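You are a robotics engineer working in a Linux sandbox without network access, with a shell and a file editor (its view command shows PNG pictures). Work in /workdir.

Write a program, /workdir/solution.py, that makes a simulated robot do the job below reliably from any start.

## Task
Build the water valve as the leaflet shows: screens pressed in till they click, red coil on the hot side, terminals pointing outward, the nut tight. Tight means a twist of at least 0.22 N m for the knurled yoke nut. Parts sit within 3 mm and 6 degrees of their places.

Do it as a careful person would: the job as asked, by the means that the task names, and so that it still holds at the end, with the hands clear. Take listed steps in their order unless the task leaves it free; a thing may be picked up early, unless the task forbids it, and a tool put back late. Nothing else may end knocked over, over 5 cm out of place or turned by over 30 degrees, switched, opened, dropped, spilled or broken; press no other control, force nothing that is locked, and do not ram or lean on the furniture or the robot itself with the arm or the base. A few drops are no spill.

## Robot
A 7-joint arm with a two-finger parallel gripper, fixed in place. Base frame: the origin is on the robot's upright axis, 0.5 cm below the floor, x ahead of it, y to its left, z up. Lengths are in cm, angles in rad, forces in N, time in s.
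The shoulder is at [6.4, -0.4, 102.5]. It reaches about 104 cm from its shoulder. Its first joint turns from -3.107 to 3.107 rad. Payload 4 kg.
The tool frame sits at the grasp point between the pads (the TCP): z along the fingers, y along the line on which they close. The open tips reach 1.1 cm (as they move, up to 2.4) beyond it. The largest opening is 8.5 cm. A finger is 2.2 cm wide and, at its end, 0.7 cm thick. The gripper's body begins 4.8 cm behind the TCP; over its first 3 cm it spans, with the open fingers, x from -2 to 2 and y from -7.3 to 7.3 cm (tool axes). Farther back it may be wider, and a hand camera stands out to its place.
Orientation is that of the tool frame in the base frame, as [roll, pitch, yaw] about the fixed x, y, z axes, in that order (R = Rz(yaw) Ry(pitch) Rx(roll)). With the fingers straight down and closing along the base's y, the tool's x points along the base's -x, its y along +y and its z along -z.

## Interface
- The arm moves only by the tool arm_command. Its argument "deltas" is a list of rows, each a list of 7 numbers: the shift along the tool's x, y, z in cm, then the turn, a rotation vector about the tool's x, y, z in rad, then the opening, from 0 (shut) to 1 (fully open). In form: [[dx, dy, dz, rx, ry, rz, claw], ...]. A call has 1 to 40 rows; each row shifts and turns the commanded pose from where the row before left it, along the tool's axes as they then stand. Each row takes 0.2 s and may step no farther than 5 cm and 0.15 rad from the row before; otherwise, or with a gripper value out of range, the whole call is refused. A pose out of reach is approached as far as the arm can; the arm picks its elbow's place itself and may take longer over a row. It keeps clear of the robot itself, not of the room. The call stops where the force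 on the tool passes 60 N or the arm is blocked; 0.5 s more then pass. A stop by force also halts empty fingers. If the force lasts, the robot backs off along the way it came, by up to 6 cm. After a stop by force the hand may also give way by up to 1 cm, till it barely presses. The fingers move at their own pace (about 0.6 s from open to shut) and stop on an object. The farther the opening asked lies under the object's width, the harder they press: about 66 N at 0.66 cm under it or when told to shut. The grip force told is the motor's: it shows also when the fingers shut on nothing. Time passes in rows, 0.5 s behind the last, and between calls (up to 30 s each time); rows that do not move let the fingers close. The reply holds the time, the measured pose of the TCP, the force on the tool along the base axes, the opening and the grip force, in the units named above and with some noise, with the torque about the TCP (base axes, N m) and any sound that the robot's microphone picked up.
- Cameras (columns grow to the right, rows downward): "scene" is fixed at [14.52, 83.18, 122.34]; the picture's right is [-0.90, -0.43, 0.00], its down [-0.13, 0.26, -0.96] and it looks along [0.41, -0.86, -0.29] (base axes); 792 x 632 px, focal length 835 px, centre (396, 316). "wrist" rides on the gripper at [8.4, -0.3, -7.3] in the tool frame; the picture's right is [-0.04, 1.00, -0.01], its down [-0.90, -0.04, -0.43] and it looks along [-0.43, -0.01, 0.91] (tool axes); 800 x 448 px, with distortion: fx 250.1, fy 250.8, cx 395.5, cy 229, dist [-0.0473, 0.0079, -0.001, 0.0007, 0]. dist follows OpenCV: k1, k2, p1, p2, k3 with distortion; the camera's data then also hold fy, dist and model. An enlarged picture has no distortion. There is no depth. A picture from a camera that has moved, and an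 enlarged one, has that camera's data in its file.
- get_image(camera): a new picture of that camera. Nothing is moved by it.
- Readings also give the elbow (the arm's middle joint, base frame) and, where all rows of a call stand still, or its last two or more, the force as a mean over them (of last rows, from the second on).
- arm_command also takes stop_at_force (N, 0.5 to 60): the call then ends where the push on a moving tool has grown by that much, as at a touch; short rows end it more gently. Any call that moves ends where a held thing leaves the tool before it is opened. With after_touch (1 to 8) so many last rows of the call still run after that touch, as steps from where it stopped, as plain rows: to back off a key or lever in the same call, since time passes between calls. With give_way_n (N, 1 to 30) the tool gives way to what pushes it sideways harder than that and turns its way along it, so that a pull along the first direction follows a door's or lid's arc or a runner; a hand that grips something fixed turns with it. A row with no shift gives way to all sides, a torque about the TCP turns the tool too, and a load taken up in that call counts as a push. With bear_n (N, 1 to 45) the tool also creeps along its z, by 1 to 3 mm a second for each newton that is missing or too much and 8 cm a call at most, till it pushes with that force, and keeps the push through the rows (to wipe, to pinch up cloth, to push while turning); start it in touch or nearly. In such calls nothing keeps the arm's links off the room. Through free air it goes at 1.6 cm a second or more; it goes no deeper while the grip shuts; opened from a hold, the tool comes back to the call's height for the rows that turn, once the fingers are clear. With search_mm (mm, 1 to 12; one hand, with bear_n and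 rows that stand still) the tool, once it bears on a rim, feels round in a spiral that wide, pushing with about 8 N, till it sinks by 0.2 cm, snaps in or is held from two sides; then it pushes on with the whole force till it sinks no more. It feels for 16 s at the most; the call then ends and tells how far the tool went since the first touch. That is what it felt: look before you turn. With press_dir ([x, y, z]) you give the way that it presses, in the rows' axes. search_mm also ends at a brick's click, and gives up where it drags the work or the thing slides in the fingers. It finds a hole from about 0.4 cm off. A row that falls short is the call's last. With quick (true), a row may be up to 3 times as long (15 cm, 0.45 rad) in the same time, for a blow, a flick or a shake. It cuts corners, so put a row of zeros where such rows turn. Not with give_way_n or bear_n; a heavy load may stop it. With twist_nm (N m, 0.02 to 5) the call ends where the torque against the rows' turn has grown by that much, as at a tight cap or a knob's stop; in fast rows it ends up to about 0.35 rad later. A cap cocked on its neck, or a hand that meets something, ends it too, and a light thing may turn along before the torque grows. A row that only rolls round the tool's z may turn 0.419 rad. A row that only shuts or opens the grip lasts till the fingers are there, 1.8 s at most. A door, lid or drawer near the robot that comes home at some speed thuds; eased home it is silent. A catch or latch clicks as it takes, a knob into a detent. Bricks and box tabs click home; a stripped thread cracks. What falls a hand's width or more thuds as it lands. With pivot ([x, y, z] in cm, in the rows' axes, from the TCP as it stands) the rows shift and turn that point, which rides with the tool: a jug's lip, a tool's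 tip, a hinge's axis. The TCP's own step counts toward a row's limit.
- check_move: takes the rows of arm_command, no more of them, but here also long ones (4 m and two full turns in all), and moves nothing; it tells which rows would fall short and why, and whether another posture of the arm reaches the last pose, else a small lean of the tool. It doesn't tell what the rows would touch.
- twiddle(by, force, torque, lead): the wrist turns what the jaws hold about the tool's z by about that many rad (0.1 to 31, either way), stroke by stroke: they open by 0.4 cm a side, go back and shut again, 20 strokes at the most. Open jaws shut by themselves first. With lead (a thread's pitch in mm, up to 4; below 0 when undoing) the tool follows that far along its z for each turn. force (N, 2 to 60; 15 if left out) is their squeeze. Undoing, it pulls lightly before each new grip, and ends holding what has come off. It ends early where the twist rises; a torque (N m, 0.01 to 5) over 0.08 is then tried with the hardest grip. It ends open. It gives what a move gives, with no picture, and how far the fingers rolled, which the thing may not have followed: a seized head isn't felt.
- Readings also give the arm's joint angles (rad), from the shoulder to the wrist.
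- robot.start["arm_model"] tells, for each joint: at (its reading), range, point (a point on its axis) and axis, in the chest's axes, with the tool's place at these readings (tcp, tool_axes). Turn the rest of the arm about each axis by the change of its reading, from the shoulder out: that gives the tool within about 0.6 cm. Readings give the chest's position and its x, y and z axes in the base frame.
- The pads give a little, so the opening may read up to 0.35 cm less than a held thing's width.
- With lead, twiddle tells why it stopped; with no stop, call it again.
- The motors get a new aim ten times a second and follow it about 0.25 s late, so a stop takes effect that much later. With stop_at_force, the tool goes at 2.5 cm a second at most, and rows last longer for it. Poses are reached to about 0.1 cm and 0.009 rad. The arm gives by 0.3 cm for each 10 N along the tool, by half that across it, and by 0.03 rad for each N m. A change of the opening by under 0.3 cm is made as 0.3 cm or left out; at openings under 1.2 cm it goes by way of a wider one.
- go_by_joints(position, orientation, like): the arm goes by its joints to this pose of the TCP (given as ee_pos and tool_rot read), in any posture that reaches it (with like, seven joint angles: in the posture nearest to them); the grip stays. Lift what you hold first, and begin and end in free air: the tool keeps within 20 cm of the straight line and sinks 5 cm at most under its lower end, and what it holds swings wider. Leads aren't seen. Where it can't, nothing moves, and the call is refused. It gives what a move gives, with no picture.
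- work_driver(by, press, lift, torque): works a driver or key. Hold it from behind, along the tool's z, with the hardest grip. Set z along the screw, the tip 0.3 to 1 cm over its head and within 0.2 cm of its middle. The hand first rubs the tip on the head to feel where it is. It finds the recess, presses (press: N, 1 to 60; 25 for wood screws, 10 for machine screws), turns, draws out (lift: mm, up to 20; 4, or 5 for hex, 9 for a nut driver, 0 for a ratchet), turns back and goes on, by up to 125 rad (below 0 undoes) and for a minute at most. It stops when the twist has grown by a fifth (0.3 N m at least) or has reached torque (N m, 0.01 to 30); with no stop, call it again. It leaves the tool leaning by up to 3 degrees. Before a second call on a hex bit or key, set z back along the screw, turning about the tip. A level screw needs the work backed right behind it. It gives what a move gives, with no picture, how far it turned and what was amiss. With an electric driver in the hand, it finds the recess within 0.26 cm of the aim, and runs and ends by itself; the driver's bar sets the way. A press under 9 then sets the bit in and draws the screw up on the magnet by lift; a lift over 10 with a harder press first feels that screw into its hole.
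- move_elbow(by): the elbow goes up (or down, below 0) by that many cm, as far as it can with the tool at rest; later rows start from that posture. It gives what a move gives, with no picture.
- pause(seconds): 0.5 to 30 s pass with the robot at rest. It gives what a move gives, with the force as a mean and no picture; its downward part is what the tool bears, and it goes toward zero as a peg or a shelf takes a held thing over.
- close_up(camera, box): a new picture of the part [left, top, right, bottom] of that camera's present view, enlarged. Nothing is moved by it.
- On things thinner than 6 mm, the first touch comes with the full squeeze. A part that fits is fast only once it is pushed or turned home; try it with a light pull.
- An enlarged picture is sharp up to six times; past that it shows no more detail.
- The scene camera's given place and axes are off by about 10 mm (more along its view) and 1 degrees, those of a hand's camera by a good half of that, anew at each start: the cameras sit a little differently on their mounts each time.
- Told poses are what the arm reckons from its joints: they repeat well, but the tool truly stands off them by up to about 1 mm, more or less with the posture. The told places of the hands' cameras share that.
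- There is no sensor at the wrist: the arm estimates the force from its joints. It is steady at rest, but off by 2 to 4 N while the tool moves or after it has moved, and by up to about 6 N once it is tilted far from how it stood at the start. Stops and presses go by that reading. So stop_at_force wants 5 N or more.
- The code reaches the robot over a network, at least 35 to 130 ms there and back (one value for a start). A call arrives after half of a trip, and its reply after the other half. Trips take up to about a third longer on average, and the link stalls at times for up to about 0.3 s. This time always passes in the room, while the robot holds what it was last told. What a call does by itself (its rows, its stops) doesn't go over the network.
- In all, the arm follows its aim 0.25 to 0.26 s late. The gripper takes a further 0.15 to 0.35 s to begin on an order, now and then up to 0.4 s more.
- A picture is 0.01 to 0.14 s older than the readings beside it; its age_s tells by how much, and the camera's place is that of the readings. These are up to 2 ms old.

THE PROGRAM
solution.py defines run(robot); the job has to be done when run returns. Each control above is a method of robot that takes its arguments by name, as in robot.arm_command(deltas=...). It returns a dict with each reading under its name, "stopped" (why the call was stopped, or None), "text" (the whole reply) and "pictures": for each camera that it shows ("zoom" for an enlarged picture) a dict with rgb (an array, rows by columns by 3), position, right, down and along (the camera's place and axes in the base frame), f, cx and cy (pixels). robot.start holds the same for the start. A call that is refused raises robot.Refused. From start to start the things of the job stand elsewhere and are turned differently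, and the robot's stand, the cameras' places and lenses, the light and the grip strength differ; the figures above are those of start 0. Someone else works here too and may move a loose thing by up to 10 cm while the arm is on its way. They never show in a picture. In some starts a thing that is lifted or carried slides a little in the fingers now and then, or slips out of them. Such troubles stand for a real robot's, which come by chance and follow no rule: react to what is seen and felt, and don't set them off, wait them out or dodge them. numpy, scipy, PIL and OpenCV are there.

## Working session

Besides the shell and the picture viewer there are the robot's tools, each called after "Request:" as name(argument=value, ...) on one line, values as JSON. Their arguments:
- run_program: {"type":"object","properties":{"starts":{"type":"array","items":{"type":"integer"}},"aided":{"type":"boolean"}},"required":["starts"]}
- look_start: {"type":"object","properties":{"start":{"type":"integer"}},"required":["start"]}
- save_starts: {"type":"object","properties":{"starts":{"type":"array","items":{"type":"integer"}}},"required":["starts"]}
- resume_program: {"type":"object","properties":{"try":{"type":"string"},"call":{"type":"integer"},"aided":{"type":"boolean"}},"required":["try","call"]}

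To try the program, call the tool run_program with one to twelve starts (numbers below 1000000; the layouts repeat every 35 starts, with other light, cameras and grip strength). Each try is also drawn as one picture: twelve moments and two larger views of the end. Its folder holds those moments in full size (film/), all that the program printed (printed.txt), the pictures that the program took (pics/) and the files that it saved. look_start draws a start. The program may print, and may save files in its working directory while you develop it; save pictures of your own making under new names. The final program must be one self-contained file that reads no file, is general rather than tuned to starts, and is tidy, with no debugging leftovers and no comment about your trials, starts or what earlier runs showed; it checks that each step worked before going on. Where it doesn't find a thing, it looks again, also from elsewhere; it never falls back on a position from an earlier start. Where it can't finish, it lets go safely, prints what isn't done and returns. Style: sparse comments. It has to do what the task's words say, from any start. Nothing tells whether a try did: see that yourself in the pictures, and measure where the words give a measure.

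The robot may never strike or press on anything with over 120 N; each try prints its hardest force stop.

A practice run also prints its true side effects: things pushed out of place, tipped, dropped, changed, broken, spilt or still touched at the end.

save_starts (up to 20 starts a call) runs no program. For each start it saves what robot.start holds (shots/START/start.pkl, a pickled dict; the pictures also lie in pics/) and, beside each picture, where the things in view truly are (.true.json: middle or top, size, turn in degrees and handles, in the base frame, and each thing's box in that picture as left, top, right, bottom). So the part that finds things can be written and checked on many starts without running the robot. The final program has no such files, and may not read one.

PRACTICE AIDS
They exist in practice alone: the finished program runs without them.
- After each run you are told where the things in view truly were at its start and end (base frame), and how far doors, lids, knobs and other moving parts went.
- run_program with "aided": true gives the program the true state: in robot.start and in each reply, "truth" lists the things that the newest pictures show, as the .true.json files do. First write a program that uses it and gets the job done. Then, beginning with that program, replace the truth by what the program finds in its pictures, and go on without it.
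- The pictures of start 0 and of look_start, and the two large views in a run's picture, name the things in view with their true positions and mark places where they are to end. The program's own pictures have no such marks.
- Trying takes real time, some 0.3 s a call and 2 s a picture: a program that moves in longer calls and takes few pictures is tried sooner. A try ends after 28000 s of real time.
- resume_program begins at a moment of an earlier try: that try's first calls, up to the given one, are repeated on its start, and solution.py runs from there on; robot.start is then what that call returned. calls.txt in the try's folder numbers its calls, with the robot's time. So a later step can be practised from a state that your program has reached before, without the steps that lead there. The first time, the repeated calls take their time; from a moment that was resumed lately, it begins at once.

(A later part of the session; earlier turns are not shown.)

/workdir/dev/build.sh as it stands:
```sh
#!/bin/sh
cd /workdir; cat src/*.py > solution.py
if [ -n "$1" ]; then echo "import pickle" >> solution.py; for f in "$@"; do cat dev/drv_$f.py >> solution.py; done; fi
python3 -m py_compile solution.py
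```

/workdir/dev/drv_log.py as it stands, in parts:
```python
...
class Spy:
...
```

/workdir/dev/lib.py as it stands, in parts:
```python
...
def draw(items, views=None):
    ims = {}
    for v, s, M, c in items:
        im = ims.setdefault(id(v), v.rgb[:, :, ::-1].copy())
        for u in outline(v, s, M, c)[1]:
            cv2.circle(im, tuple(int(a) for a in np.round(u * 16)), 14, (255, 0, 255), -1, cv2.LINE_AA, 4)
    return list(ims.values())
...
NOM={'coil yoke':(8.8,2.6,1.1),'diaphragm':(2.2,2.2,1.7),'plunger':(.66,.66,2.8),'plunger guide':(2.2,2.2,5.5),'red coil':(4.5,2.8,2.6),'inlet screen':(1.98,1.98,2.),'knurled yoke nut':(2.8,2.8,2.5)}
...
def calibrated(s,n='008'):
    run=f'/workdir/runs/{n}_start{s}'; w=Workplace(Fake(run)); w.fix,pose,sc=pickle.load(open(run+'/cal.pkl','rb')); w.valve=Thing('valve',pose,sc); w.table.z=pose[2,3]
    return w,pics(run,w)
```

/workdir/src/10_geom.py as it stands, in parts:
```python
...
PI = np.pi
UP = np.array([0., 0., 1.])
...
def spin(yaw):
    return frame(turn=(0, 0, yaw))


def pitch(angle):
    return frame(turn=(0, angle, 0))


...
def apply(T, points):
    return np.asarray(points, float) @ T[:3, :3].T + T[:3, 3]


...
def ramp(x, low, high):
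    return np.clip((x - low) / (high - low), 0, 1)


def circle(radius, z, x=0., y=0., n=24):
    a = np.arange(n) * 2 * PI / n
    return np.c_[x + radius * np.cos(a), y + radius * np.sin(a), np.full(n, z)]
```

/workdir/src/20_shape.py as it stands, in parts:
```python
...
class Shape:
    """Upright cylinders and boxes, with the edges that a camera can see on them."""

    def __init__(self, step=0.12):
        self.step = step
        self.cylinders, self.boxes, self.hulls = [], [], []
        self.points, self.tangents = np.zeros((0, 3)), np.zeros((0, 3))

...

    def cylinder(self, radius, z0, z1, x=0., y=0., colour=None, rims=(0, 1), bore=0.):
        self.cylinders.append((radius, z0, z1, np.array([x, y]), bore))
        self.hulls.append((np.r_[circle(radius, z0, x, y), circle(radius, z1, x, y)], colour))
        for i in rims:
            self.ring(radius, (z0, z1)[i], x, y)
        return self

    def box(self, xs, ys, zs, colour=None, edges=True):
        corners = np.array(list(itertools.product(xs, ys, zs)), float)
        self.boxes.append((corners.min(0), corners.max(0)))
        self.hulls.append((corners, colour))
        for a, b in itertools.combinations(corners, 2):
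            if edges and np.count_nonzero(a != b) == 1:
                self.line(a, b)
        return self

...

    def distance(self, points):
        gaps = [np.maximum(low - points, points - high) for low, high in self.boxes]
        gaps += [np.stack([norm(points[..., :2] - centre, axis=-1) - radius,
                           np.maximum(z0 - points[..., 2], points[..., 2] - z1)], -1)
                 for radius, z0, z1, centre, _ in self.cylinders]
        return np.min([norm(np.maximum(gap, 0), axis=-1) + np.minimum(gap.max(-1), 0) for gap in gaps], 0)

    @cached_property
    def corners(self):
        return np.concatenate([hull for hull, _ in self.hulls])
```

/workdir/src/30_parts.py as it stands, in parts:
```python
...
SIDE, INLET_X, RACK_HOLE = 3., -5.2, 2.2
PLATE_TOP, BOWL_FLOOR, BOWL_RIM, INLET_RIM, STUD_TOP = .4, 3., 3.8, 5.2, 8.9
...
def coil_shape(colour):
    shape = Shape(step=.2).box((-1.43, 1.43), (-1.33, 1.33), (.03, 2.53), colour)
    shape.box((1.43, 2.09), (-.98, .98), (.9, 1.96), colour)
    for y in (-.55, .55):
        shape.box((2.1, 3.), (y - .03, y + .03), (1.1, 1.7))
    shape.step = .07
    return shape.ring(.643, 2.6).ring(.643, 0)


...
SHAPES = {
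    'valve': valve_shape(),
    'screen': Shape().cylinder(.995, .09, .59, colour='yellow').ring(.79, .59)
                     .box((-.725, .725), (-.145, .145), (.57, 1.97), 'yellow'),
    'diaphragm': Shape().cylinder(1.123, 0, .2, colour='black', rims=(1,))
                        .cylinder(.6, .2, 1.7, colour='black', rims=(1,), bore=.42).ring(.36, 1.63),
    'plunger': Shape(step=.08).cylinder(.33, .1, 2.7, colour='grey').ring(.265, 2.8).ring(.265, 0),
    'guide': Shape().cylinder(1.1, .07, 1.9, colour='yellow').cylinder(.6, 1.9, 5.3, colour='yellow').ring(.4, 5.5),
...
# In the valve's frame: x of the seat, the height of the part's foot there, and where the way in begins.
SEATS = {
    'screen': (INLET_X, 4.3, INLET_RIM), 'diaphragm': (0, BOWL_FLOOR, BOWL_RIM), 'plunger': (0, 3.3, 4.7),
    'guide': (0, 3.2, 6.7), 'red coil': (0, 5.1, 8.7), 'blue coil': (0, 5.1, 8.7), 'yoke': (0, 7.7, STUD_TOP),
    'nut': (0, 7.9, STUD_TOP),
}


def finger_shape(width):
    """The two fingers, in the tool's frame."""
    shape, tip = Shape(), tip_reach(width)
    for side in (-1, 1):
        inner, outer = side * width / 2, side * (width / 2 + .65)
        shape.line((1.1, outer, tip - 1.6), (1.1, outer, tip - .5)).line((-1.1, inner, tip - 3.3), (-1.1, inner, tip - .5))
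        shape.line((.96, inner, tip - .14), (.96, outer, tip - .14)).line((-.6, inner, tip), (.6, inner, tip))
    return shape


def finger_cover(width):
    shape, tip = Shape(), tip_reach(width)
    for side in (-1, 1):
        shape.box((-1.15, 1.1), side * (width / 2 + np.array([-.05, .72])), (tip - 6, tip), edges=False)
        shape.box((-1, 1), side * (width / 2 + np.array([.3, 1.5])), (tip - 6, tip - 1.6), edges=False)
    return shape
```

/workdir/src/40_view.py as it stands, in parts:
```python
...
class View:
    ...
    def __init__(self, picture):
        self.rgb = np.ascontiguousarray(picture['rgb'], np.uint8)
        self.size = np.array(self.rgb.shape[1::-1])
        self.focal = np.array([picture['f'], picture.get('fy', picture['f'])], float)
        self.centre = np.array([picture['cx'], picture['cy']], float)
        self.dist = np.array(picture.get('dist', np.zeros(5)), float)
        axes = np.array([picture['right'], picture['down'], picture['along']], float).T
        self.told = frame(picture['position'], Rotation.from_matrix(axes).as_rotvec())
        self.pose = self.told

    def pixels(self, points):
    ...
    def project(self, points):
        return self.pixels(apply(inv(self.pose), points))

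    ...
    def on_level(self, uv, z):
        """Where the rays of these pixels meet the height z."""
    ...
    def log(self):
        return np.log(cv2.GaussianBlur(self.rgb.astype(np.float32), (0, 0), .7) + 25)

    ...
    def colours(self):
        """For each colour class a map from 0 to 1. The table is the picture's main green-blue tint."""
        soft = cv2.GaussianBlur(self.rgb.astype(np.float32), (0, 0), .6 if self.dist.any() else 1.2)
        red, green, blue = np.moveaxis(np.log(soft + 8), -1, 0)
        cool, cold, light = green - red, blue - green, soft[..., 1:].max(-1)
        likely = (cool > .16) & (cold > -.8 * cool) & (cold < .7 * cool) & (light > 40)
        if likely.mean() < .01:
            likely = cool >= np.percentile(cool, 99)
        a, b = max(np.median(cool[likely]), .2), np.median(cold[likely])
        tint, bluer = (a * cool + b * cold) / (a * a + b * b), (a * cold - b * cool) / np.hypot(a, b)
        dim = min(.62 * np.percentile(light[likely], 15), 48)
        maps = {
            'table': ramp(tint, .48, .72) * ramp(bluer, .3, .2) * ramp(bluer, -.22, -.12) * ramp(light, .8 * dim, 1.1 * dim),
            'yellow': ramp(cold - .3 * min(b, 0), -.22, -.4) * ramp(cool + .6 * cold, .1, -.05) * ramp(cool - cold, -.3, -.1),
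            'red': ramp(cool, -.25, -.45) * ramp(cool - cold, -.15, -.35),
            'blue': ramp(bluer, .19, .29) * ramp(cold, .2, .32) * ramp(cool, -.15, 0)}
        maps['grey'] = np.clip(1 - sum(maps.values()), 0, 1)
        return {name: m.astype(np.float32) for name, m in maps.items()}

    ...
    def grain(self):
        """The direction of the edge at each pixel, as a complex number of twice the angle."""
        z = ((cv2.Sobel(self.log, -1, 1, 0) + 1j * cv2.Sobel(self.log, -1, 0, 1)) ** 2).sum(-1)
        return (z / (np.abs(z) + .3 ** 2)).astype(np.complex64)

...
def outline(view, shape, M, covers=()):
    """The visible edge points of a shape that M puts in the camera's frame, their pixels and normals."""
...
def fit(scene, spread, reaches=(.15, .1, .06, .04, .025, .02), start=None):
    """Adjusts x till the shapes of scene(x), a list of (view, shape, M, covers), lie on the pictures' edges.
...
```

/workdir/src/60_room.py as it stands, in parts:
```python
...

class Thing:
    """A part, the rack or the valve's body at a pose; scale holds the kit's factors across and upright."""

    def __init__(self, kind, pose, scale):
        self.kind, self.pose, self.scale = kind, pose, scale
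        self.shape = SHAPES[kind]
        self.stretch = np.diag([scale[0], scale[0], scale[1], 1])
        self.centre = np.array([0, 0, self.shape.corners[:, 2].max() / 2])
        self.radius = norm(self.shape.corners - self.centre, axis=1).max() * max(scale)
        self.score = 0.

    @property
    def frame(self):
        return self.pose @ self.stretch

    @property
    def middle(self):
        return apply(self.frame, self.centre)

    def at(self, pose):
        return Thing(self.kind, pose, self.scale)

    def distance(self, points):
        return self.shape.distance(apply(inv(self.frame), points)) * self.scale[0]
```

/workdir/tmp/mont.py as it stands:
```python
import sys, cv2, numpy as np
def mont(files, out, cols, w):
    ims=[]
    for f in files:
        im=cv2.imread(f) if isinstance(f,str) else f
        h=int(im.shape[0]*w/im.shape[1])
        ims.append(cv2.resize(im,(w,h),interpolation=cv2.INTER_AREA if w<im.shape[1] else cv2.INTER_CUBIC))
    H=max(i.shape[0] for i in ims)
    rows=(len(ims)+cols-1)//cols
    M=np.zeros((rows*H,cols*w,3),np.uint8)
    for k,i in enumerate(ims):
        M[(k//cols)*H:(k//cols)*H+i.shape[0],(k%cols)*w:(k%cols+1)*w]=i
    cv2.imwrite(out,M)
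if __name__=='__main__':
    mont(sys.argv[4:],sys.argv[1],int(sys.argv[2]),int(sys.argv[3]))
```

```bash
cd /workdir; grep -v '^#' runs/009_start14/log.txt | cut -c1-170 | grep -v "^pressed" ; grep -h -E "bear_n|twiddle" runs/009_start{14,31}/log.txt | cut -c1-330; grep -h "^pressed" runs/009_start*/log.txt | cut -c1-60;  grep -h "^pressed" runs/009_start14/log.txt | tail -1; tail -8 runs/009_start30/log.txt
```

```text
[0.91  0.901 0.892 0.89  0.954]
[0.968 1.109] 74.89327019025525
['diaphragm', 'plunger', 'guide', 'red coil', 'diaphragm', 'plunger', 'guide', 'blue coil', 'yoke', 'screen', 'screen', 'nut', 'rack']
===== screen 1
refine screen [-0.059 -0.    -0.033  0.     0.    -0.011] [0.886 0.941]
grasp screen [0.006 0.01  1.9  ] 0.29 0.2905402433515125
in hand screen [ 0.005  0.008  0.02  -0.001  0.007  0.   ] [0.941]
in hand screen [ 0.015  0.007  0.01  -0.001  0.002  0.   ] [0.946]
in hand screen [0.02  0.008 0.005 0.    0.    0.   ] [0.945]
seated screen [ 0.069 -0.042  0.182] [-2.5  1.   1.6]
===== screen -1
refine screen [-0.051  0.036  0.023  0.     0.     0.009] [0.853 0.957]
grasp screen [ 0.054 -0.017  1.973] 0.29 0.2905402433515125
in hand screen [0.011 0.008 0.01  0.    0.001 0.   ] [0.931]
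in hand screen [0.013 0.007 0.007 0.    0.001 0.   ] [0.931]
in hand screen [0.015 0.007 0.004 0.    0.    0.   ] [0.931]
seated screen [0.025 0.021 0.249] [-1.2 -0.1  0.7]
===== diaphragm 1
refine diaphragm [-0.072  0.007  0.117  0.     0.     0.   ] [0.765 0.791]
grasp diaphragm [0.004 0.027 2.077] 0.84 1.16216097340605
in hand diaphragm [ 0.058  0.003 -0.026 -0.     0.016  0.   ] [0.511]
in hand diaphragm [ 0.039  0.006  0.013 -0.001  0.003  0.   ] [0.479]
in hand diaphragm [0.03  0.008 0.006 0.    0.    0.   ] [0.468]
seated diaphragm [ 0.019  0.046 -0.018] [-2.2  0.7  6.2]
===== diaphragm -1
refine diaphragm [-0.027 -0.006  0.092  0.     0.     0.   ] [0.755 0.831]
grasp diaphragm [0.009 0.007 2.081] 0.84 1.16216097340605
in hand diaphragm [ 0.047 -0.003 -0.024 -0.001  0.024  0.   ] [0.561]
in hand diaphragm [ 0.03   0.005  0.034 -0.    -0.002  0.   ] [0.586]
in hand diaphragm [ 0.027 -0.001  0.007  0.     0.     0.   ] [0.456]
seated diaphragm [ 0.045 -0.029 -0.034] [0.  1.9 2.4]
===== plunger 1
refine plunger [ 0.016 -0.036  0.04   0.     0.     0.   ] [0.941 0.94 ]
grasp plunger [-0.003  0.003  1.816] 0.65 0.6391885353733275
in hand plunger [-0.016  0.003  0.061 -0.001  0.005  0.   ] [0.837]
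in hand plunger [ 0.017 -0.002  0.023 -0.001  0.002  0.   ] [0.837]
in hand plunger [ 0.028 -0.001  0.009  0.     0.     0.   ] [0.823]
seated plunger [-0.     0.007  0.53 ] [-1.  -0.7  0.2]
===== plunger -1
refine plunger [-0.025  0.013  0.07   0.     0.     0.   ] [0.914 0.862]
grasp plunger [-0.017  0.038  1.746] 0.65 0.6391885353733275
in hand plunger [-0.032  0.009  0.123 -0.003  0.006  0.   ] [0.871]
in hand plunger [ 0.031  0.     0.05  -0.003 -0.     0.   ] [0.867]
in hand plunger [0.049 0.004 0.015 0.    0.    0.   ] [0.772]
seated plunger [0.07  0.007 0.583] [-2.3  1.5 -1. ]
===== guide 1
refine guide [-0.099  0.017 -0.018  0.     0.     0.   ] [0.851 0.849]
grasp guide [-0.033  0.019  1.423] 1.13 1.16216097340605
in hand guide [-0.021  0.01   0.091 -0.006 -0.001  0.   ] [0.844]
in hand guide [ 0.012  0.005  0.054 -0.006 -0.004  0.   ] [0.863]
in hand guide [ 0.031  0.015  0.019  0.    -0.002  0.   ] [0.673]
seated guide [0.016 0.059 0.053] [-2.3 -0.4 -0.2]
===== guide -1
refine guide [-0.027 -0.004 -0.036  0.     0.     0.   ] [0.856 0.885]
grasp guide [ 0.006 -0.053  1.532] 1.13 1.16216097340605
in hand guide [-0.03   0.007  0.064 -0.002 -0.004  0.   ] [0.831]
in hand guide [-0.008  0.003  0.04  -0.002 -0.006  0.   ] [0.831]
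in hand guide [ 0.008  0.004  0.019  0.    -0.003  0.   ] [0.831]
seated guide [0.031 0.02  0.054] [-3.1 -0.3  4.9]
===== red coil 1
refine red coil [-0.063  0.047  0.01   0.     0.     0.018] [0.643 0.675]
grasp red coil [ 0.009 -0.016  1.548] 2.71 2.71170893794745
in hand red coil [-0.02  -0.014  0.01  -0.     0.031  0.   ] [0.75]
in hand red coil [-0.034 -0.014  0.    -0.001  0.013  0.   ] [0.686]
in hand red coil [-0.035 -0.016 -0.008  0.     0.001  0.   ] [0.698]
seated red coil [ 0.048 -0.032  0.082] [-2.8  2.1  0.1]
===== blue coil -1
refine blue coil [ 0.016 -0.036 -0.011  0.     0.     0.025] [0.562 0.672]
grasp blue coil [-0.003  0.043  1.429] 2.71 2.71170893794745
in hand blue coil [ 0.062 -0.021 -0.016  0.001  0.032  0.   ] [0.66]
in hand blue coil [-0.004 -0.017  0.01   0.001  0.008  0.   ] [0.655]
in hand blue coil [-0.003 -0.018  0.002  0.     0.001  0.   ] [0.676]
seated blue coil [-0.003  0.013  0.061] [-1.8  0.3  1.2]
===== yoke 0
refine yoke [-0.002  0.001  0.052  0.     0.    -0.001] [0.84  0.834]
grasp yoke [-0.016 -0.007  1.983] 2.52 2.518015442379775
in hand yoke [-0.011 -0.005  0.1    0.001  0.     0.   ] [0.894]
in hand yoke [ 0.008 -0.01   0.071  0.001  0.004  0.   ] [0.887]
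in hand yoke [ 0.035 -0.014  0.031  0.     0.003  0.   ] [0.876]
seated yoke [0.044 0.004 0.122] [-2.7  0.9  4.2]
===== nut 0
refine nut [-0.034 -0.009  0.029  0.     0.     0.   ] [0.715 0.857]
grasp nut [-0.028 -0.04   1.87 ] 2.64 2.71170893794745
in hand nut [-0.046  0.01   0.152  0.001 -0.001  0.   ] [0.9]
in hand nut [-0.019  0.006  0.123  0.001 -0.001  0.   ] [0.917]
in hand nut [ 0.051 -0.004  0.03   0.    -0.001  0.   ] [0.711]
seated nut [0.025 0.059 0.818] [-1.4 -0.2 -0.1]
twiddled [0.035 0.019 0.638]
twiddled [0.035 0.049 0.328]
twiddled [-0.075  0.089  0.328]
# 42 arm_com 6 {'bear_n': 15} 69.5 [54.15, 2.21, 83.42] F [-6.4, 0.7, 15.8] Tz 0.02 w 0.29 53.8 q7 1.407 el 136 heard: snap
# 43 arm_com 6 {'bear_n': 30} 71.2 [54.15, 2.21, 83.42] F [-10.5, 0.4, 28.7] Tz 0.03 w 0.29 53.6 q7 1.407 el 136
# 44 arm_com 6 {'bear_n': 45} 73.0 [54.16, 2.22, 83.26] F [-15.0, 0.1, 45.0] Tz -0.01 w 0.29 53.4 q7 1.405 el 136
# 73 arm_com 6 {'bear_n': 15} 111.2 [53.92, -3.5, 83.63] F [-2.8, -0.2, 15.1] Tz -0.11 w 0.29 53.1 q7 -1.117 el 134
# 74 arm_com 6 {'bear_n': 30} 112.9 [53.91, -3.51, 83.51] F [-7.4, 1.0, 28.9] Tz -0.14 w 0.29 53.5 q7 -1.114 el 134 heard: snap
# 75 arm_com 6 {'bear_n': 45} 114.7 [53.89, -3.51, 83.29] F [-13.0, 0.8, 44.6] Tz 0.03 w 0.29 53.3 q7 -1.112 el 134
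# 301 twiddle 0 {'by': 25, 'force': 20, 'torque': 0.3, 'lead': 1.0} 540.5 [59.07, -0.92, 88.35] F [-0.9, -1.3, 1.8] Tz -0.02 w 3.91 0.1 q7 -3.009 el 131 fingers rolled: 17.628 strokes: 6
twiddled [0.035 0.019 0.638]
# 302 twiddle 0 {'by': 25, 'force': 20, 'torque': 0.3, 'lead': 1.0} 612.6 [59.07, -0.89, 88.04] F [-1.2, -1.3, -0.7] Tz -0.07 w 3.91 0.1 q7 -3.042 el 131 fingers rolled: 15.708 strokes: 6
twiddled [0.035 0.049 0.328]
# 303 twiddle 0 {'by': 25, 'force': 20, 'torque': 0.3, 'lead': 1.0} 662.4 [58.96, -0.85, 88.04] F [-2.1, 0.6, -1.1] Tz -0.17 w 3.96 0.0 q7 -0.086 el 135 fingers rolled: 4.538 strokes: 5 stopped: the twist at the wrist rose to the torque asked for
twiddled [-0.075  0.089  0.328]
# 44 arm_com 6 {'bear_n': 15} 78.8 [58.15, 3.91, 92.8] F [-5.7, -2.1, 15.5] Tz 0.21 w 0.32 43.3 q7 1.225 el 137
# 45 arm_com 6 {'bear_n': 30} 80.6 [58.1, 3.91, 92.69] F [-10.6, -2.3, 29.8] Tz 0.21 w 0.32 43.1 q7 1.225 el 137 heard: snap
# 46 arm_com 6 {'bear_n': 45} 82.4 [58.09, 3.91, 92.69] F [-15.3, -3.0, 44.3] Tz 0.2 w 0.32 43.2 q7 1.223 el 137
# 73 arm_com 6 {'bear_n': 15} 123.8 [57.39, -2.8, 92.81] F [-6.0, 0.8, 15.3] Tz 0.11 w 0.32 42.8 q7 -1.405 el 137
# 74 arm_com 6 {'bear_n': 30} 125.6 [57.36, -2.79, 92.72] F [-10.2, 1.1, 30.5] Tz 0.11 w 0.32 43.0 q7 -1.403 el 137 heard: snap
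# 75 arm_com 6 {'bear_n': 45} 127.3 [57.35, -2.79, 92.72] F [-14.6, 1.5, 45.4] Tz 0.12 w 0.32 43.1 q7 -1.401 el 137
# 307 twiddle 0 {'by': 25, 'force': 20, 'torque': 0.3, 'lead': 1.0} 562.0 [63.45, -0.09, 97.44] F [-0.7, -1.5, -0.4] Tz 0.09 w 4.52 0.0 q7 -2.78 el 133 fingers rolled: 17.104 strokes: 6
twiddled [-0.055  0.008  0.793]
# 308 twiddle 0 {'by': 25, 'force': 20, 'torque': 0.3, 'lead': 1.0} 624.1 [63.47, -0.18, 97.3] F [-0.1, -2.3, -1.1] Tz 0.14 w 4.52 0.0 q7 -2.782 el 133 fingers rolled: 12.566 strokes: 5
twiddled [-0.035 -0.082  0.653]
# 309 twiddle 0 {'by': 25, 'force': 20, 'torque': 0.3, 'lead': 1.0} 684.5 [63.45, -0.1, 97.08] F [-1.6, -0.6, 0.1] Tz 0.17 w 4.52 0.0 q7 -2.791 el 133 fingers rolled: 12.566 strokes: 5
twiddled [-0.055 -0.002  0.433]
# 310 twiddle 0 {'by': 25, 'force': 20, 'torque': 0.3, 'lead': 1.0} 719.3 [63.48, -0.07, 97.07] F [-0.9, -1.4, -1.3] Tz 0.09 w 4.48 0.0 q7 -0.707 el 135 fingers rolled: 1.658 strokes: 4 stopped: the twist at the wrist rose to the torque asked for
twiddled [-0.025  0.028  0.423]
pressed 15 [ 0.009 -0.012  0.082] ['stopped', 'text', 'time'
pressed 30 [ 0.009 -0.012  0.082] ['stopped', 'text', 'time'
pressed 45 [ 0.019 -0.002 -0.078] ['stopped', 'text', 'time'
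pressed 15 [ 0.055 -0.009  0.219] ['stopped', 'text', 'time'
pressed 30 [ 0.045 -0.019  0.099] ['stopped', 'text', 'time'
pressed 45 [ 0.025 -0.019 -0.121] ['stopped', 'text', 'time'
pressed 15 [ 0.034 -0.006  0.249] ['stopped', 'text', 'time'
pressed 30 [ 0.044 -0.016  0.239] ['stopped', 'text', 'time'
pressed 45 [ 0.004 -0.016  0.159] ['stopped', 'text', 'time'
pressed 15 [0.007 0.028 0.224] ['stopped', 'text', 'time', '
pressed 30 [0.047 0.028 0.214] ['stopped', 'text', 'time', '
pressed 45 [-0.013  0.008  0.114] ['stopped', 'text', 'time'
pressed 15 [0.039 0.022 0.301] ['stopped', 'text', 'time', '
pressed 30 [-0.011  0.022  0.191] ['stopped', 'text', 'time'
pressed 45 [-0.021  0.022  0.191] ['stopped', 'text', 'time'
pressed 15 [0.031 0.006 0.298] ['stopped', 'text', 'time', '
pressed 30 [0.001 0.016 0.208] ['stopped', 'text', 'time', '
pressed 45 [-0.009  0.016  0.208] ['stopped', 'text', 'time'
pressed 45 [ 0.025 -0.019 -0.121] ['stopped', 'text', 'time', 'ee_pos', 'tool_rot', 'force', 'mean force', 'torque', 'grip_width', 'grip_force', 'joint angles', 'elbow', "joints allow a turn about the tool's z of", 'chest position', 'chest axes', 'truth', 'pictures']
# 80 arm_com 2  133.2 [40.72, 44.15, 70.17] F [0.5, 0.7, -0.3] Tz -0.17 w 2.81 0.1 q7 0.375 el 123
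# 81 arm_com 2  134.2 [40.72, 44.15, 70.17] F [0.6, 0.7, -0.4] Tz -0.17 w 2.81 0.1 q7 0.375 el 123
# 82 arm_com 2  135.1 [40.75, 44.2, 70.17] F [0.1, 0.1, 0.7] Tz -0.03 w 2.81 0.1 q7 0.375 el 123
# 83 arm_com 2  136.8 [40.76, 44.2, 70.19] F [0.1, 0.1, 0.8] Tz -0.02 w 0.83 17.3 q7 0.375 el 123
grasp diaphragm [-0.013 -0.016  2.058] 0.83 1.1704917355902136
# 84 arm_com 5  138.4 [40.71, 44.28, 71.79] F [-0.4, -2.6, -1.2] Tz -0.26 w 0.83 17.9 q7 0.365 el 124
# 85 arm_com 3  139.6 [40.7, 44.21, 75.74] F [1.8, -1.5, 1.2] Tz -0.24 w 0.83 16.7 q7 0.34 el 127
# 86 arm_com 18  140.8 [43.83, 39.35, 79.73] F [0.8, -2.2, 0.7] Tz -0.16 w 0.61 0.0 q7 0.546 el 130 stopped in row 4: the held thing left the tool; the commanded pose is now the measured one
```

View /workdir/runs/009_start14/film.png

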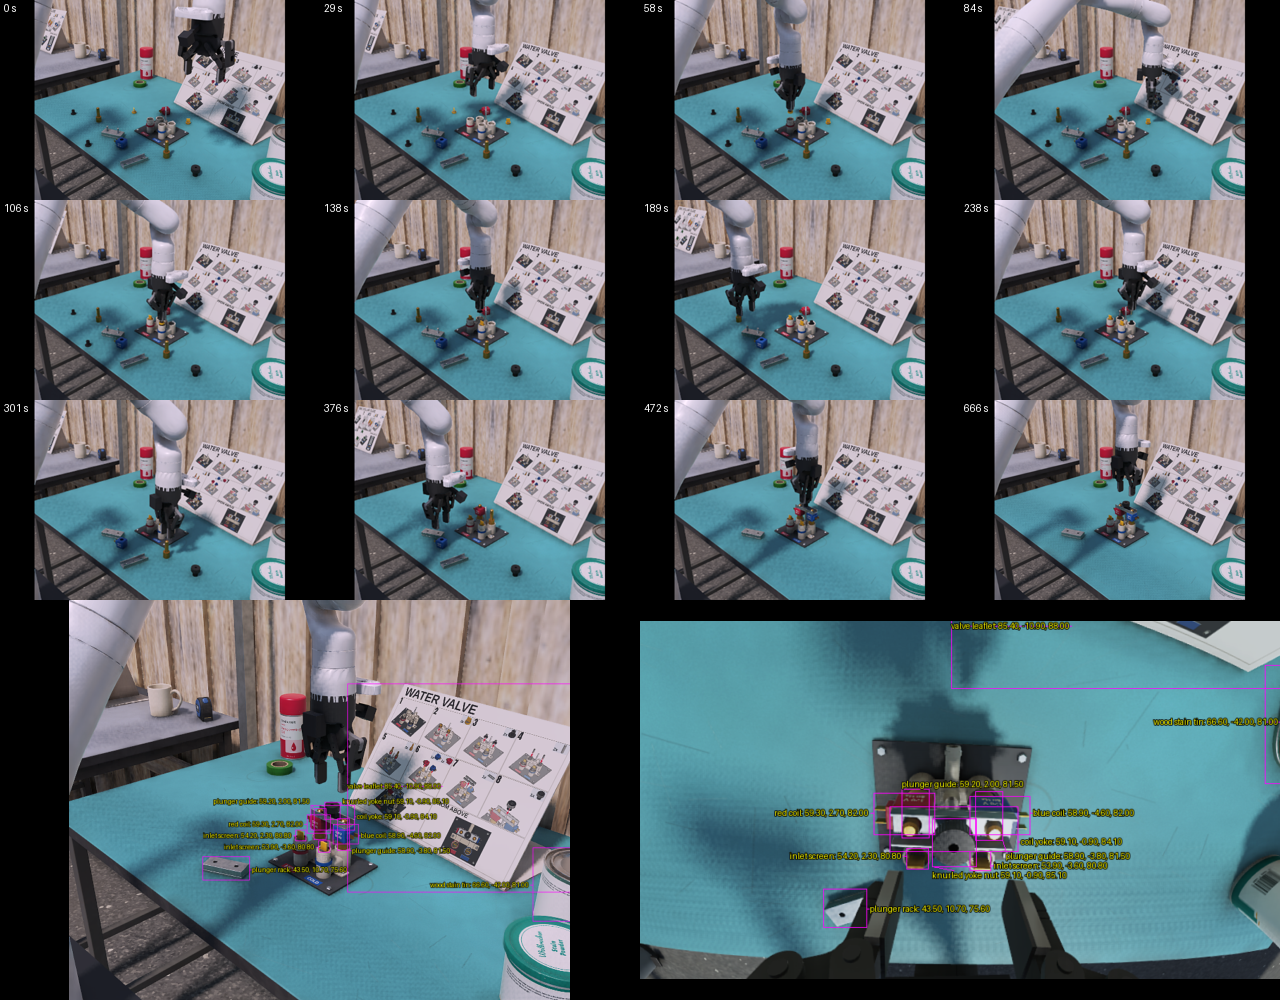

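```bash
cd /workdir
cat > tmp/t10.py <<'E'
exec(open('/workdir/dev/lib.py').read())
for s in (14,31):
    w,V=calibrated(s,'009'); seen=set()
    for v in V:
        for t in v.truth:
            c=apply(inv(w.valve.frame),t['centre']); k=(t['name'],round(c[1]))
            if t['name'] in NOM and abs(c[1])<4 and abs(c[0]+2.6)<3 and v.pose[1,3]>50 and k not in seen:
                seen.add(k); print(s,t['name'],c,round(c[2]-NOM[t['name']][2]/2,2),t['tilt'],{a:b for a,b in t.items() if a not in('name','centre','size','yaw','tilt','foot_top_z')})
out=[]
for k in ('screen','diaphragm','plunger','guide','red coil','yoke','nut'):
    VV=[v for v in V if v.tag==k][-6:]; v=VV[2]; kind,pose,pinch,wd=v.held; th=Thing(kind,pose,w.valve.scale); cam=inv(w.mount)
    out+=draw([(v,th.shape,cam@th.frame,[(finger_cover(wd),cam)])])+[x.rgb[:,:,::-1] for x in VV[4:]]
mont(out,'tmp/m.jpg',3,480)
E
python3 tmp/t10.py
```

```text
31 inlet screen [-5.202  2.95   5.405] 4.4 0 {}
31 inlet screen [-5.256 -3.005  5.405] 4.4 0 {}
31 diaphragm [-0.068  2.985  3.856] 3.01 0 {}
31 diaphragm [-0.023 -3.05   3.856] 3.01 0 {}
31 plunger [-0.068  2.985  5.223] 3.82 0 {}
31 plunger [ 0.066 -3.04   5.223] 3.82 0 {}
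31 plunger guide [-0.058  2.896  6.043] 3.29 0 {}
31 plunger guide [-0.023 -3.05   6.043] 3.29 0 {}
31 red coil [-0.059  3.707  6.498] 5.2 0 {}
31 coil yoke [-0.006  0.017  8.321] 7.77 0 {}
31 knurled yoke nut [-0.006  0.017  9.232] 7.98 0 {}
```

View /workdir/tmp/m.jpg

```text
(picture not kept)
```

```bash
cd /workdir
cat > dev/drv_nut.py <<'E'
def run(robot):
    r = Spy(robot)
    def yaw():
        o = r.get_image(camera='wrist'); return [(t['yaw'], t['centre'][2]) for t in o['truth'] if 'nut' in t['name']]
    def still(g): 
        o = r.arm_command(deltas=[[0]*6+[g]]*5); return o['torque'][2], o['tool_rot'][2], o['grip_force']
    log('open', still(.5), yaw()); log('shut', still(0), yaw())
    for i in range(26):
        o = r.arm_command(deltas=[[0,0,0,0,0,.01 if i < 8 else .03 if i < 16 else .06,0]]+[[0]*7]*3)
        log('step', i, o['torque'][2], o['tool_rot'][2], yaw(), [l for l in o['text'].split('\n') if 'heard' in l])
E
dev/build.sh log nut; sed -n 305,314p runs/009_start31/calls.txt | cut -c1-120
```

```text
305 493.5 s close_up
306 496.3 s arm_command
307 562.0 s twiddle
308 624.1 s twiddle
309 684.5 s twiddle
310 719.3 s twiddle
311 720.4 s arm_command
312 722.0 s arm_command
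313 722.1 s close_up
314 722.2 s close_up
```

Request:
resume_program(try="runs/009_start31", call=310, aided=true)

```text
start 31: the program ran to its end; ended at 762 s after 56 calls; force stops 0; side effects: yoke nut is still touched; picture: runs/010_start31/film.png
truly, at the start (base frame, cm): diaphragm middle [72.1, 20.5, 85.0], turned 140.0 degrees; plunger middle [48.5, 20.4, 86.1], turned -104.0 degrees; plunger guide middle [62.8, 29.8, 87.1], turned 55.0 degrees; red coil middle [48.0, 4.5, 85.5], turned -172.0 degrees; diaphragm middle [62.7, 16.2, 85.0], turned -10.0 degrees; plunger middle [49.3, 15.6, 86.1], turned -168.0 degrees; plunger guide middle [46.2, -2.0, 87.1], turned 36.0 degrees; blue coil middle [51.3, 37.8, 85.5], turned -89.0 degrees; coil yoke middle [51.6, -10.9, 84.7], turned 178.0 degrees; inlet screen middle [37.3, -7.7, 85.2], turned 123.0 degrees; inlet screen middle [52.4, -20.5, 85.2], turned 59.0 degrees; knurled yoke nut middle [40.8, 10.5, 85.5], turned 88.0 degrees; lid middle [61.9, -32.9, 101.5], turned -157.0 degrees; penetrating oil can middle [61.9, -32.9, 93.3], turned -157.0 degrees
truly, at the end (base frame, cm): plunger guide middle [63.8, 3.1, 90.7], turned 111.0 degrees; red coil middle [63.9, 4.0, 91.2], turned 84.0 degrees; plunger guide middle [63.2, -3.5, 90.7], turned -58.0 degrees; blue coil middle [63.1, -4.3, 91.2], turned -96.0 degrees; coil yoke middle [63.5, -0.1, 93.2], turned -97.0 degrees; inlet screen middle [58.1, 3.8, 90.0], turned -97.0 degrees; inlet screen middle [57.3, -2.8, 90.0], turned -96.0 degrees; knurled yoke nut middle [63.5, -0.1, 94.2], turned 89.0 degrees; plunger rack middle [48.9, 18.0, 84.9], turned -82.0 degrees; valve leaflet middle [90.4, -3.3, 97.4], turned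 -98.0 degrees; penetrating oil can middle [61.9, -32.9, 93.3], turned -157.0 degrees; lid middle [61.9, -32.9, 101.5], turned -157.0 degrees
```

```bash
cd /workdir && grep -v '^#' runs/010_start31/log.txt
```

```text
open (0.09, -0.77, 0.2) [(132.0, 94.2)]
shut (-0.24, -0.768, 47.7) [(132.0, 94.2)]
step 0 0.3 -0.772 [(132.0, 94.2)] []
step 1 0.11 -0.782 [(132.0, 94.2)] []
step 2 0.51 -0.794 [(131.0, 94.2)] []
step 3 0.14 -0.805 [(131.0, 94.2)] []
step 4 0.37 -0.817 [(130.0, 94.2)] []
step 5 0.49 -0.819 [(130.0, 94.2)] []
step 6 0.39 -0.831 [(129.0, 94.2)] []
step 7 0.29 -0.845 [(129.0, 94.2)] []
step 8 0.41 -0.873 [(127.0, 94.2)] []
step 9 0.4 -0.902 [(126.0, 94.2)] []
step 10 0.23 -0.934 [(124.0, 94.2)] []
step 11 0.85 -0.965 [(123.0, 94.2)] []
step 12 0.64 -0.993 [(121.0, 94.2)] []
step 13 0.07 -1.024 [(120.0, 94.2)] []
step 14 0.2 -1.054 [(118.0, 94.2)] []
step 15 0.55 -1.084 [(117.0, 94.2)] []
step 16 0.27 -1.136 [(114.0, 94.2)] []
step 17 0.32 -1.199 [(111.0, 94.2)] []
step 18 0.56 -1.257 [(108.0, 94.2)] []
step 19 0.51 -1.318 [(105.0, 94.2)] []
step 20 0.49 -1.377 [(103.0, 94.2)] []
step 21 0.48 -1.436 [(100.0, 94.2)] []
step 22 0.48 -1.499 [(97.0, 94.2)] []
step 23 0.79 -1.554 [(94.0, 94.2)] []
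step 24 0.69 -1.618 [(92.0, 94.2)] []
step 25 0.64 -1.674 [(89.0, 94.2)] []
```

```bash
cd /workdir && cat > dev/drv_nut.py <<'E'
def run(robot):
    r = Spy(robot)
    def yaw():
        o = r.get_image(camera='wrist'); return [(t['yaw'], t['centre'][2]) for t in o['truth'] if 'nut' in t['name']]
    def say(o): return [l for l in o['text'].split('\n') if l.startswith(('heard', 'stopped', 'fingers', 'strokes'))]
    for t in (.3, .3, .3, .45, .45, .45):
        o = r.twiddle(by=-2.5, force=60, torque=2.); log('undo', yaw(), say(o))
        o = r.twiddle(by=12, force=20, torque=t, lead=1.25); log('tight', t, yaw(), say(o), o['ee_pos'])
    for t in (.6, .8, 1., 1.3, 1.7):
        o = r.twiddle(by=6, force=20, torque=t, lead=1.25); log('tight', t, yaw(), say(o), o['ee_pos'])
E
dev/build.sh log nut
```

```text
(no output)
```

Request:
resume_program(try="runs/009_start31", call=310, aided=true)

```text
start 31: the program ran to its end; ended at 1024 s after 34 calls; force stops 0; side effects: the hand isn't clear of coil yoke; picture: runs/011_start31/film.png
truly, at the start (base frame, cm): diaphragm middle [72.1, 20.5, 85.0], turned 140.0 degrees; plunger middle [48.5, 20.4, 86.1], turned -104.0 degrees; plunger guide middle [62.8, 29.8, 87.1], turned 55.0 degrees; red coil middle [48.0, 4.5, 85.5], turned -172.0 degrees; diaphragm middle [62.7, 16.2, 85.0], turned -10.0 degrees; plunger middle [49.3, 15.6, 86.1], turned -168.0 degrees; plunger guide middle [46.2, -2.0, 87.1], turned 36.0 degrees; blue coil middle [51.3, 37.8, 85.5], turned -89.0 degrees; coil yoke middle [51.6, -10.9, 84.7], turned 178.0 degrees; inlet screen middle [37.3, -7.7, 85.2], turned 123.0 degrees; inlet screen middle [52.4, -20.5, 85.2], turned 59.0 degrees; knurled yoke nut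 middle [40.8, 10.5, 85.5], turned 88.0 degrees; lid middle [61.9, -32.9, 101.5], turned -157.0 degrees; penetrating oil can middle [61.9, -32.9, 93.3], turned -157.0 degrees
truly, at the end (base frame, cm): plunger guide middle [63.8, 3.1, 90.7], turned 110.0 degrees; red coil middle [63.9, 4.0, 91.2], turned 84.0 degrees; plunger guide middle [63.2, -3.5, 90.7], turned -58.0 degrees; blue coil middle [63.1, -4.3, 91.2], turned -96.0 degrees; coil yoke middle [63.5, -0.1, 93.2], turned -97.0 degrees; inlet screen middle [58.1, 3.8, 90.0], turned -97.0 degrees; inlet screen middle [57.3, -2.8, 90.0], turned -96.0 degrees; knurled yoke nut middle [63.5, -0.1, 94.2], turned 41.0 degrees; plunger rack middle [48.9, 18.0, 84.9], turned -82.0 degrees; valve leaflet middle [90.4, -3.3, 97.4], turned -98.0 degrees; lid middle [61.9, -32.9, 101.5], turned -157.0 degrees; penetrating oil can middle [61.9, -32.9, 93.3], turned -157.0 degrees
```

```bash
cd /workdir && grep -v '^#' runs/011_start31/log.txt
```

```text
undo [(-85.0, 94.3)] ['fingers rolled: -2.496', 'strokes: 2']
tight 0.3 [(165.0, 94.3)] ['fingers rolled: 1.676', 'strokes: 3', 'stopped: the twist at the wrist rose to the torque asked for'] [63.53, -0.05, 97.1]
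undo [(-52.0, 94.3)] ['fingers rolled: -2.496', 'strokes: 3']
tight 0.3 [(140.0, 94.2)] ['fingers rolled: 2.077', 'strokes: 4', 'stopped: the twist at the wrist rose to the torque asked for'] [63.47, -0.09, 97.14]
undo [(-77.0, 94.3)] ['fingers rolled: -2.496', 'strokes: 2']
tight 0.3 [(155.0, 94.3)] ['fingers rolled: 1.815', 'strokes: 3', 'stopped: the twist at the wrist rose to the torque asked for'] [63.5, -0.09, 97.16]
undo [(-61.0, 94.3)] ['fingers rolled: -2.496', 'strokes: 3']
tight 0.45 [(148.0, 94.2)] ['fingers rolled: 2.129', 'strokes: 3', 'stopped: the twist at the wrist rose to the torque asked for'] [63.51, -0.1, 97.08]
undo [(-68.0, 94.3)] ['fingers rolled: -2.496', 'strokes: 2']
tight 0.45 [(147.0, 94.2)] ['fingers rolled: 2.112', 'strokes: 3', 'stopped: the twist at the wrist rose to the torque asked for'] [63.54, -0.15, 97.07]
undo [(-68.0, 94.3)] ['fingers rolled: -2.496', 'strokes: 3']
tight 0.45 [(156.0, 94.3)] ['fingers rolled: 2.059', 'strokes: 3', 'stopped: the twist at the wrist rose to the torque asked for'] [63.52, -0.12, 97.06]
tight 0.6 [(104.0, 94.2)] ['fingers rolled: 0.803', 'strokes: 2', 'stopped: the twist at the wrist rose to the torque asked for'] [63.54, -0.14, 97.08]
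tight 0.8 [(93.0, 94.2)] ['fingers rolled: 0.017', 'strokes: 2', 'stopped: the twist at the wrist rose to the torque asked for'] [63.55, -0.14, 97.08]
tight 1.0 [(84.0, 94.2)] ['fingers rolled: 0.0', 'strokes: 2', 'stopped: the twist at the wrist rose to the torque asked for'] [63.56, -0.15, 97.07]
tight 1.3 [(66.0, 94.2)] ['fingers rolled: 0.262', 'strokes: 2', 'stopped: the twist at the wrist rose to the torque asked for'] [63.51, -0.13, 97.06]
tight 1.7 [(41.0, 94.2)] ['fingers rolled: 2.548', 'strokes: 6', 'stopped: the twist at the wrist rose to the torque asked for'] [63.62, -0.19, 97.02]
```

```bash
cd /workdir
python3 - <<'E'
p='src/30_parts.py'; s=open(p).read()
a=s.index("SEATS = {"); b=s.index("def finger_shape")
s=s[:a]+'''SEATS = {
    'screen': (INLET_X, 4.4, INLET_RIM), 'diaphragm': (0, BOWL_FLOOR, BOWL_RIM), 'plunger': (0, 3.8, 4.7),
    'guide': (0, 3.25, 6.6), 'red coil': (0, 5.15, 8.75), 'blue coil': (0, 5.15, 8.75), 'yoke': (0, 7.75, STUD_TOP),
    'nut': (0, 7.95, STUD_TOP),
}

# Ways in which a thing can lie: its tilt, and its roll about its own axis, in degrees.
COIL_RESTS = [(0, 0), (180, 0), (90, 90), (90, -90), (-90, 0)]
RESTS = {
    'screen': [(0, 0), (121, 90), (100, 0), (90, 45), (90, 90), (90, 135)], 'diaphragm': [(0, 0), (109, 0), (180, 0)],
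    'plunger': [(0, 0), (90, 0)], 'guide': [(0, 0), (97, 0)], 'red coil': COIL_RESTS, 'blue coil': COIL_RESTS,
    'yoke': [(0, 0), (180, 0), (90, 90)], 'nut': [(0, 0), (90, 0), (68, 0), (180, 0)], 'rack': [(0, 0)],
}
ROUND = ('diaphragm', 'plunger', 'guide', 'nut')


'''+s[b:]
open(p,'w').write(s)

p='src/40_view.py'; s=open(p).read()
s=s.replace('''        return {name: m.astype''','''        dark = ramp(np.log((light + 8) / (np.percentile(light[likely], 75) + 8)), 0, -1.6)
        maps['black'] = maps['grey'] * (.45 + .55 * dark) + .15 * maps['table'] * dark
        return {name: m.astype''')
s+='''

def edge_match(view, shape, M, covers=()):
    """From 0 to 1: how well the picture's edges follow a shape's outline."""
    points, uv, normals = outline(view, shape, M, covers)
    if not len(points):
        return 0.
    leeway = max(1., .025 * view.focal[0] / M[2, 3])
    at = np.round(uv + leeway * np.linspace(-1, 1, 5)[:, None, None] * normals)
    u, v = np.clip(at, 0, view.size - 1).astype(int).T
    return (view.grain[v, u].T * (normals @ (1, -1j)) ** 2).real.max(0).sum() / max(len(points), 20)


def silhouette(shape, to_pixels, size):
    """Weights that give the mean inside a shape's silhouette less the mean just outside it."""
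    mask = np.zeros((size, size), np.uint8)
    for hull in shape.hulls:
        cv2.fillConvexPoly(mask, cv2.convexHull(np.int32(np.round(16 * to_pixels(hull)))), 1, shift=4)
    border = cv2.dilate(mask, np.ones((7, 7), np.uint8)) - mask
    return np.float32(mask / mask.sum() - border / max(border.sum(), 1))


class Patch:
    """A small, coarse cut-out of a view round a thing, for matching the thing's colour and outline."""
    SIZE = 57

    def __init__(self, view, thing, reach=0.):
        self.view = view
        off = apply(inv(view.pose), thing.middle)
        self.step = thing.radius * view.focal[0] * norm(off) / off[2] ** 2 / 24
        self.margin = int(24 * reach / thing.radius)
        self.corner = view.project(thing.middle) - self.SIZE // 2 * self.step
        layers = np.dstack([view.colours[thing.shape.colour], view.grain.real, view.grain.imag])
        size, fine = self.SIZE + 2 * self.margin, int(self.step) + 1
        origin = self.corner - (self.margin + .5 - .5 / fine) * self.step
        layers = cv2.warpAffine(layers, np.c_[np.eye(2) * self.step / fine, origin], (size * fine,) * 2,
                                flags=cv2.INTER_LINEAR | cv2.WARP_INVERSE_MAP)
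        self.layers = cv2.resize(layers, (size, size), interpolation=cv2.INTER_AREA)
        self.layers[..., 1:] = cv2.GaussianBlur(self.layers, (0, 0), .9)[..., 1:] * max(1, .55 * self.step)

    def to_pixels(self, thing):
        return lambda points: (self.view.project(apply(thing.frame, points)) - self.corner) / self.step

    def contrast(self, thing):
        return (silhouette(thing.shape, self.to_pixels(thing), self.SIZE) * self.layers[..., 0]).sum()

    def best_place(self, thing):
        """The thing, shifted sideways to where it matches best."""
        view, pattern = self.view, np.zeros((self.SIZE,) * 2, complex)
        _, uv, normals = outline(view, thing.shape, inv(view.pose) @ thing.frame)
        u, v = np.clip(np.round((uv - self.corner) / self.step), 0, self.SIZE - 1).astype(int).T
        np.add.at(pattern, (v, u), (normals @ (1, 1j)) ** 2 / max(len(uv), 20))
        pattern = np.dstack([silhouette(thing.shape, self.to_pixels(thing), self.SIZE), pattern.real, pattern.imag])
        _, score, _, at = cv2.minMaxLoc(cv2.matchTemplate(self.layers, np.float32(pattern), cv2.TM_CCORR))
        middle = view.on_level(view.project(thing.middle) + np.subtract(at, self.margin) * self.step, thing.middle[2])
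        return thing.at(frame(middle - thing.middle) @ thing.pose, score)

'''
open(p,'w').write(s)

p='src/20_shape.py'; s=open(p).read()
s=s.replace("def __init__(self, step=0.12):\n        self.step = step","def __init__(self, colour=None, step=.12):\n        self.colour, self.step = colour, step")
s=s.replace("colour=None, rims","rims").replace("zs, colour=None, edges","zs, edges")
s=s.replace("self.hulls.append((np.r_[circle(radius, z0, x, y), circle(radius, z1, x, y)], colour))","self.hulls.append(np.r_[circle(radius, z0, x, y), circle(radius, z1, x, y)])")
s=s.replace("self.hulls.append((corners, colour))","self.hulls.append(corners)").replace("np.concatenate([hull for hull, _ in self.hulls])","np.concatenate(self.hulls)")
open(p,'w').write(s)

import re
p='src/30_parts.py'; s=open(p).read()
s=s.replace("Shape(step=.2).box((-1.43","Shape(colour, .2).box((-1.43").replace(", colour)\n",")\n").replace("Shape(step=.2)","Shape('grey', .2)").replace("Shape(step=.08)","Shape('grey', .08)")
s=re.sub(r", colour='\w+'","",s); s=re.sub(r"\), '(grey|yellow)'",")",s)
for k,c in (('screen','yellow'),('guide','yellow'),('diaphragm','black'),('nut','black')): s=s.replace(f"'{k}': Shape()",f"'{k}': Shape('{c}')")
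open(p,'w').write(s)

p='src/60_room.py'; s=open(p).read()
a=s.index("class Thing:")
s=s[:a].rstrip()+"\n\n"
open(p,'w').write(s)
open('src/45_thing.py','w').write('''
# ---------------------------------------------------------------- recognising things

class Thing:
    """A part, the rack or the valve's body at a pose; scale holds the kit's factors across and upright."""

    def __init__(self, kind, pose, scale, score=0.):
        self.kind, self.pose, self.scale, self.score = kind, pose, scale, score
        self.shape = SHAPES[kind]
        self.stretch = np.diag([scale[0], scale[0], scale[1], 1])
        self.radius = self.shape.radius * max(scale)

    @property
    def frame(self):
        return self.pose @ self.stretch

    @property
    def middle(self):
        return apply(self.frame, self.shape.centre)

    @property
    def corners(self):
        return apply(self.frame, self.shape.corners)

    @property
    def tilt(self):
        return np.arccos(np.clip(self.pose[2, 2], -1, 1))

    def at(self, pose, score=0.):
        return Thing(self.kind, pose, self.scale, score)

    def moved(self, shift, turn, about):
        return self.at(frame(about + shift, turn) @ frame(-about) @ self.pose)

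    def distance(self, points):
        return self.shape.distance(apply(inv(self.frame), points)) * self.scale[0]

    def seen_in(self, view, others=()):
        camera = inv(view.pose)
        return view, self.shape, camera @ self.frame, view.covers + [(other.shape, camera @ other.frame) for other in others]


def refine(thing, views, spread, reaches=(.2, .12, .08, .05, .03, .02), others=()):
    """The thing fitted to the edges; spread limits its shift and its turn. Its score tells the match."""
    x = fit(lambda x: [thing.moved(x[:3], x[3:], thing.middle).seen_in(view, others) for view in views], spread, reaches)[0]
    found = thing.moved(x[:3], x[3:], thing.middle)
    found.score = np.mean([edge_match(*found.seen_in(view, others)) for view in views])
    return found


def recognise(views, place, kinds, scale, reach, others=()):
    """Ways in which things of these kinds may lie near a place, the likeliest first."""
    found = []
    for kind, (tilt, roll) in [(kind, rest) for kind in kinds for rest in RESTS[kind]]:
        thing = Thing(kind, pitch(np.radians(tilt)) @ spin(np.radians(roll)), scale)
        thing.pose = frame(place - (*thing.middle[:2], thing.corners[:, 2].min() * (tilt != 0))) @ thing.pose
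        count = 1 if kind in ROUND and tilt % 180 == 0 else 36
        turned = [thing.moved(0, (0, 0, 2 * PI * i / count), thing.middle) for i in range(count)]
        guesses = [patch.best_place(one) for patch in [Patch(view, thing, reach) for view in views] for one in turned]
        several = len(views) > 1
        spread = (.3, .3, .4 * several, *[.05 * several * (tilt != 0)] * 2, .1 * (count > 1))
        thing = refine(max(guesses, key=lambda guess: guess.score), views, spread,
                       (.6,) * several + (.2, .15, .1, .06, .04, .025, .02), others)
        contrast = np.mean([Patch(view, thing).contrast(thing) for view in views])
        thing.parts = thing.score, contrast
        thing.score = .7 * thing.score + .3 * contrast + .03 * (tilt == 0)
        found.append(thing)
    return sorted(found, key=lambda thing: -thing.score)

''')
p='src/20_shape.py'; s=open(p).read()
s=s.rstrip()+'''

    @cached_property
    def centre(self):
        return (self.corners.min(0) + self.corners.max(0)) / 2 * UP

    @cached_property
    def radius(self):
        return norm(self.corners - self.centre, axis=1).max()

'''
open(p,'w').write(s)
p='src/40_view.py'; s=open(p).read()
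s=s.replace("        self.pose = self.told\n","        self.pose, self.covers = self.told, []\n")
open(p,'w').write(s)
E
cat >> dev/lib.py <<'E'
KN={'plunger guide':'guide','coil yoke':'yoke','inlet screen':'screen','knurled yoke nut':'nut','plunger rack':'rack'}
def short(t): return f"{t.kind[:5]}{round(np.degrees(t.tilt))}:{t.score:.2f}"+(f"({t.parts[0]:.2f},{t.parts[1]:.2f})" if hasattr(t,'parts') else '')
E
cat > tmp/t11.py <<'E'
exec(open('/workdir/dev/lib.py').read())
import time
for s in (2,12,27):
    w,V=calibrated(s)
    for name in dict.fromkeys(v.tag for v in V if hasattr(v,'aim')):
        VV=[v for v in V if v.tag==name]; t=VV[0].aim; k=KN.get(name,name)
        if k=='plunger': t=[u for v in VV for u in v.truth if 'rack' in u['name']][0]; k='rack'
        col=SHAPES[k].colour; kinds=[q for q in RESTS if SHAPES[q].colour==col or {col,SHAPES[q].colour}=={'grey','black'}]
        P=np.array([t['centre'][0]+.4,t['centre'][1]-.3,w.table.z]); t0=time.time()
        F=recognise(VV[:2],P,kinds,w.valve.scale,2.)
        print(s,k,round(time.time()-t0,1),np.round(F[0].pose[2,3]-w.table.z,2),*map(short,F[:4]))
        for v in VV: [v.__dict__.pop(a,0) for a in ('grain','log','colours')]
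E
python3 tmp/t11.py
```

```text
2 diaphragm 2.0 0.03 diaph0:0.92(0.91,0.84) diaph179:0.50(0.50,0.48) diaph108:0.45(0.45,0.42) nut176:0.42(0.40,0.47)Traceback (most recent call last):
  File "/workdir/tmp/t11.py", line 7, in <module>
    if k=='plunger': t=[u for v in VV for u in v.truth if 'rack' in u['name']][0]; k='rack'
                       ~~~~~~~~~~~~~~~~~~~~~~~~~~~~~~~~~~~~~~~~~~~~~~~~~~~~~~~^^^
IndexError: list index out of range
```

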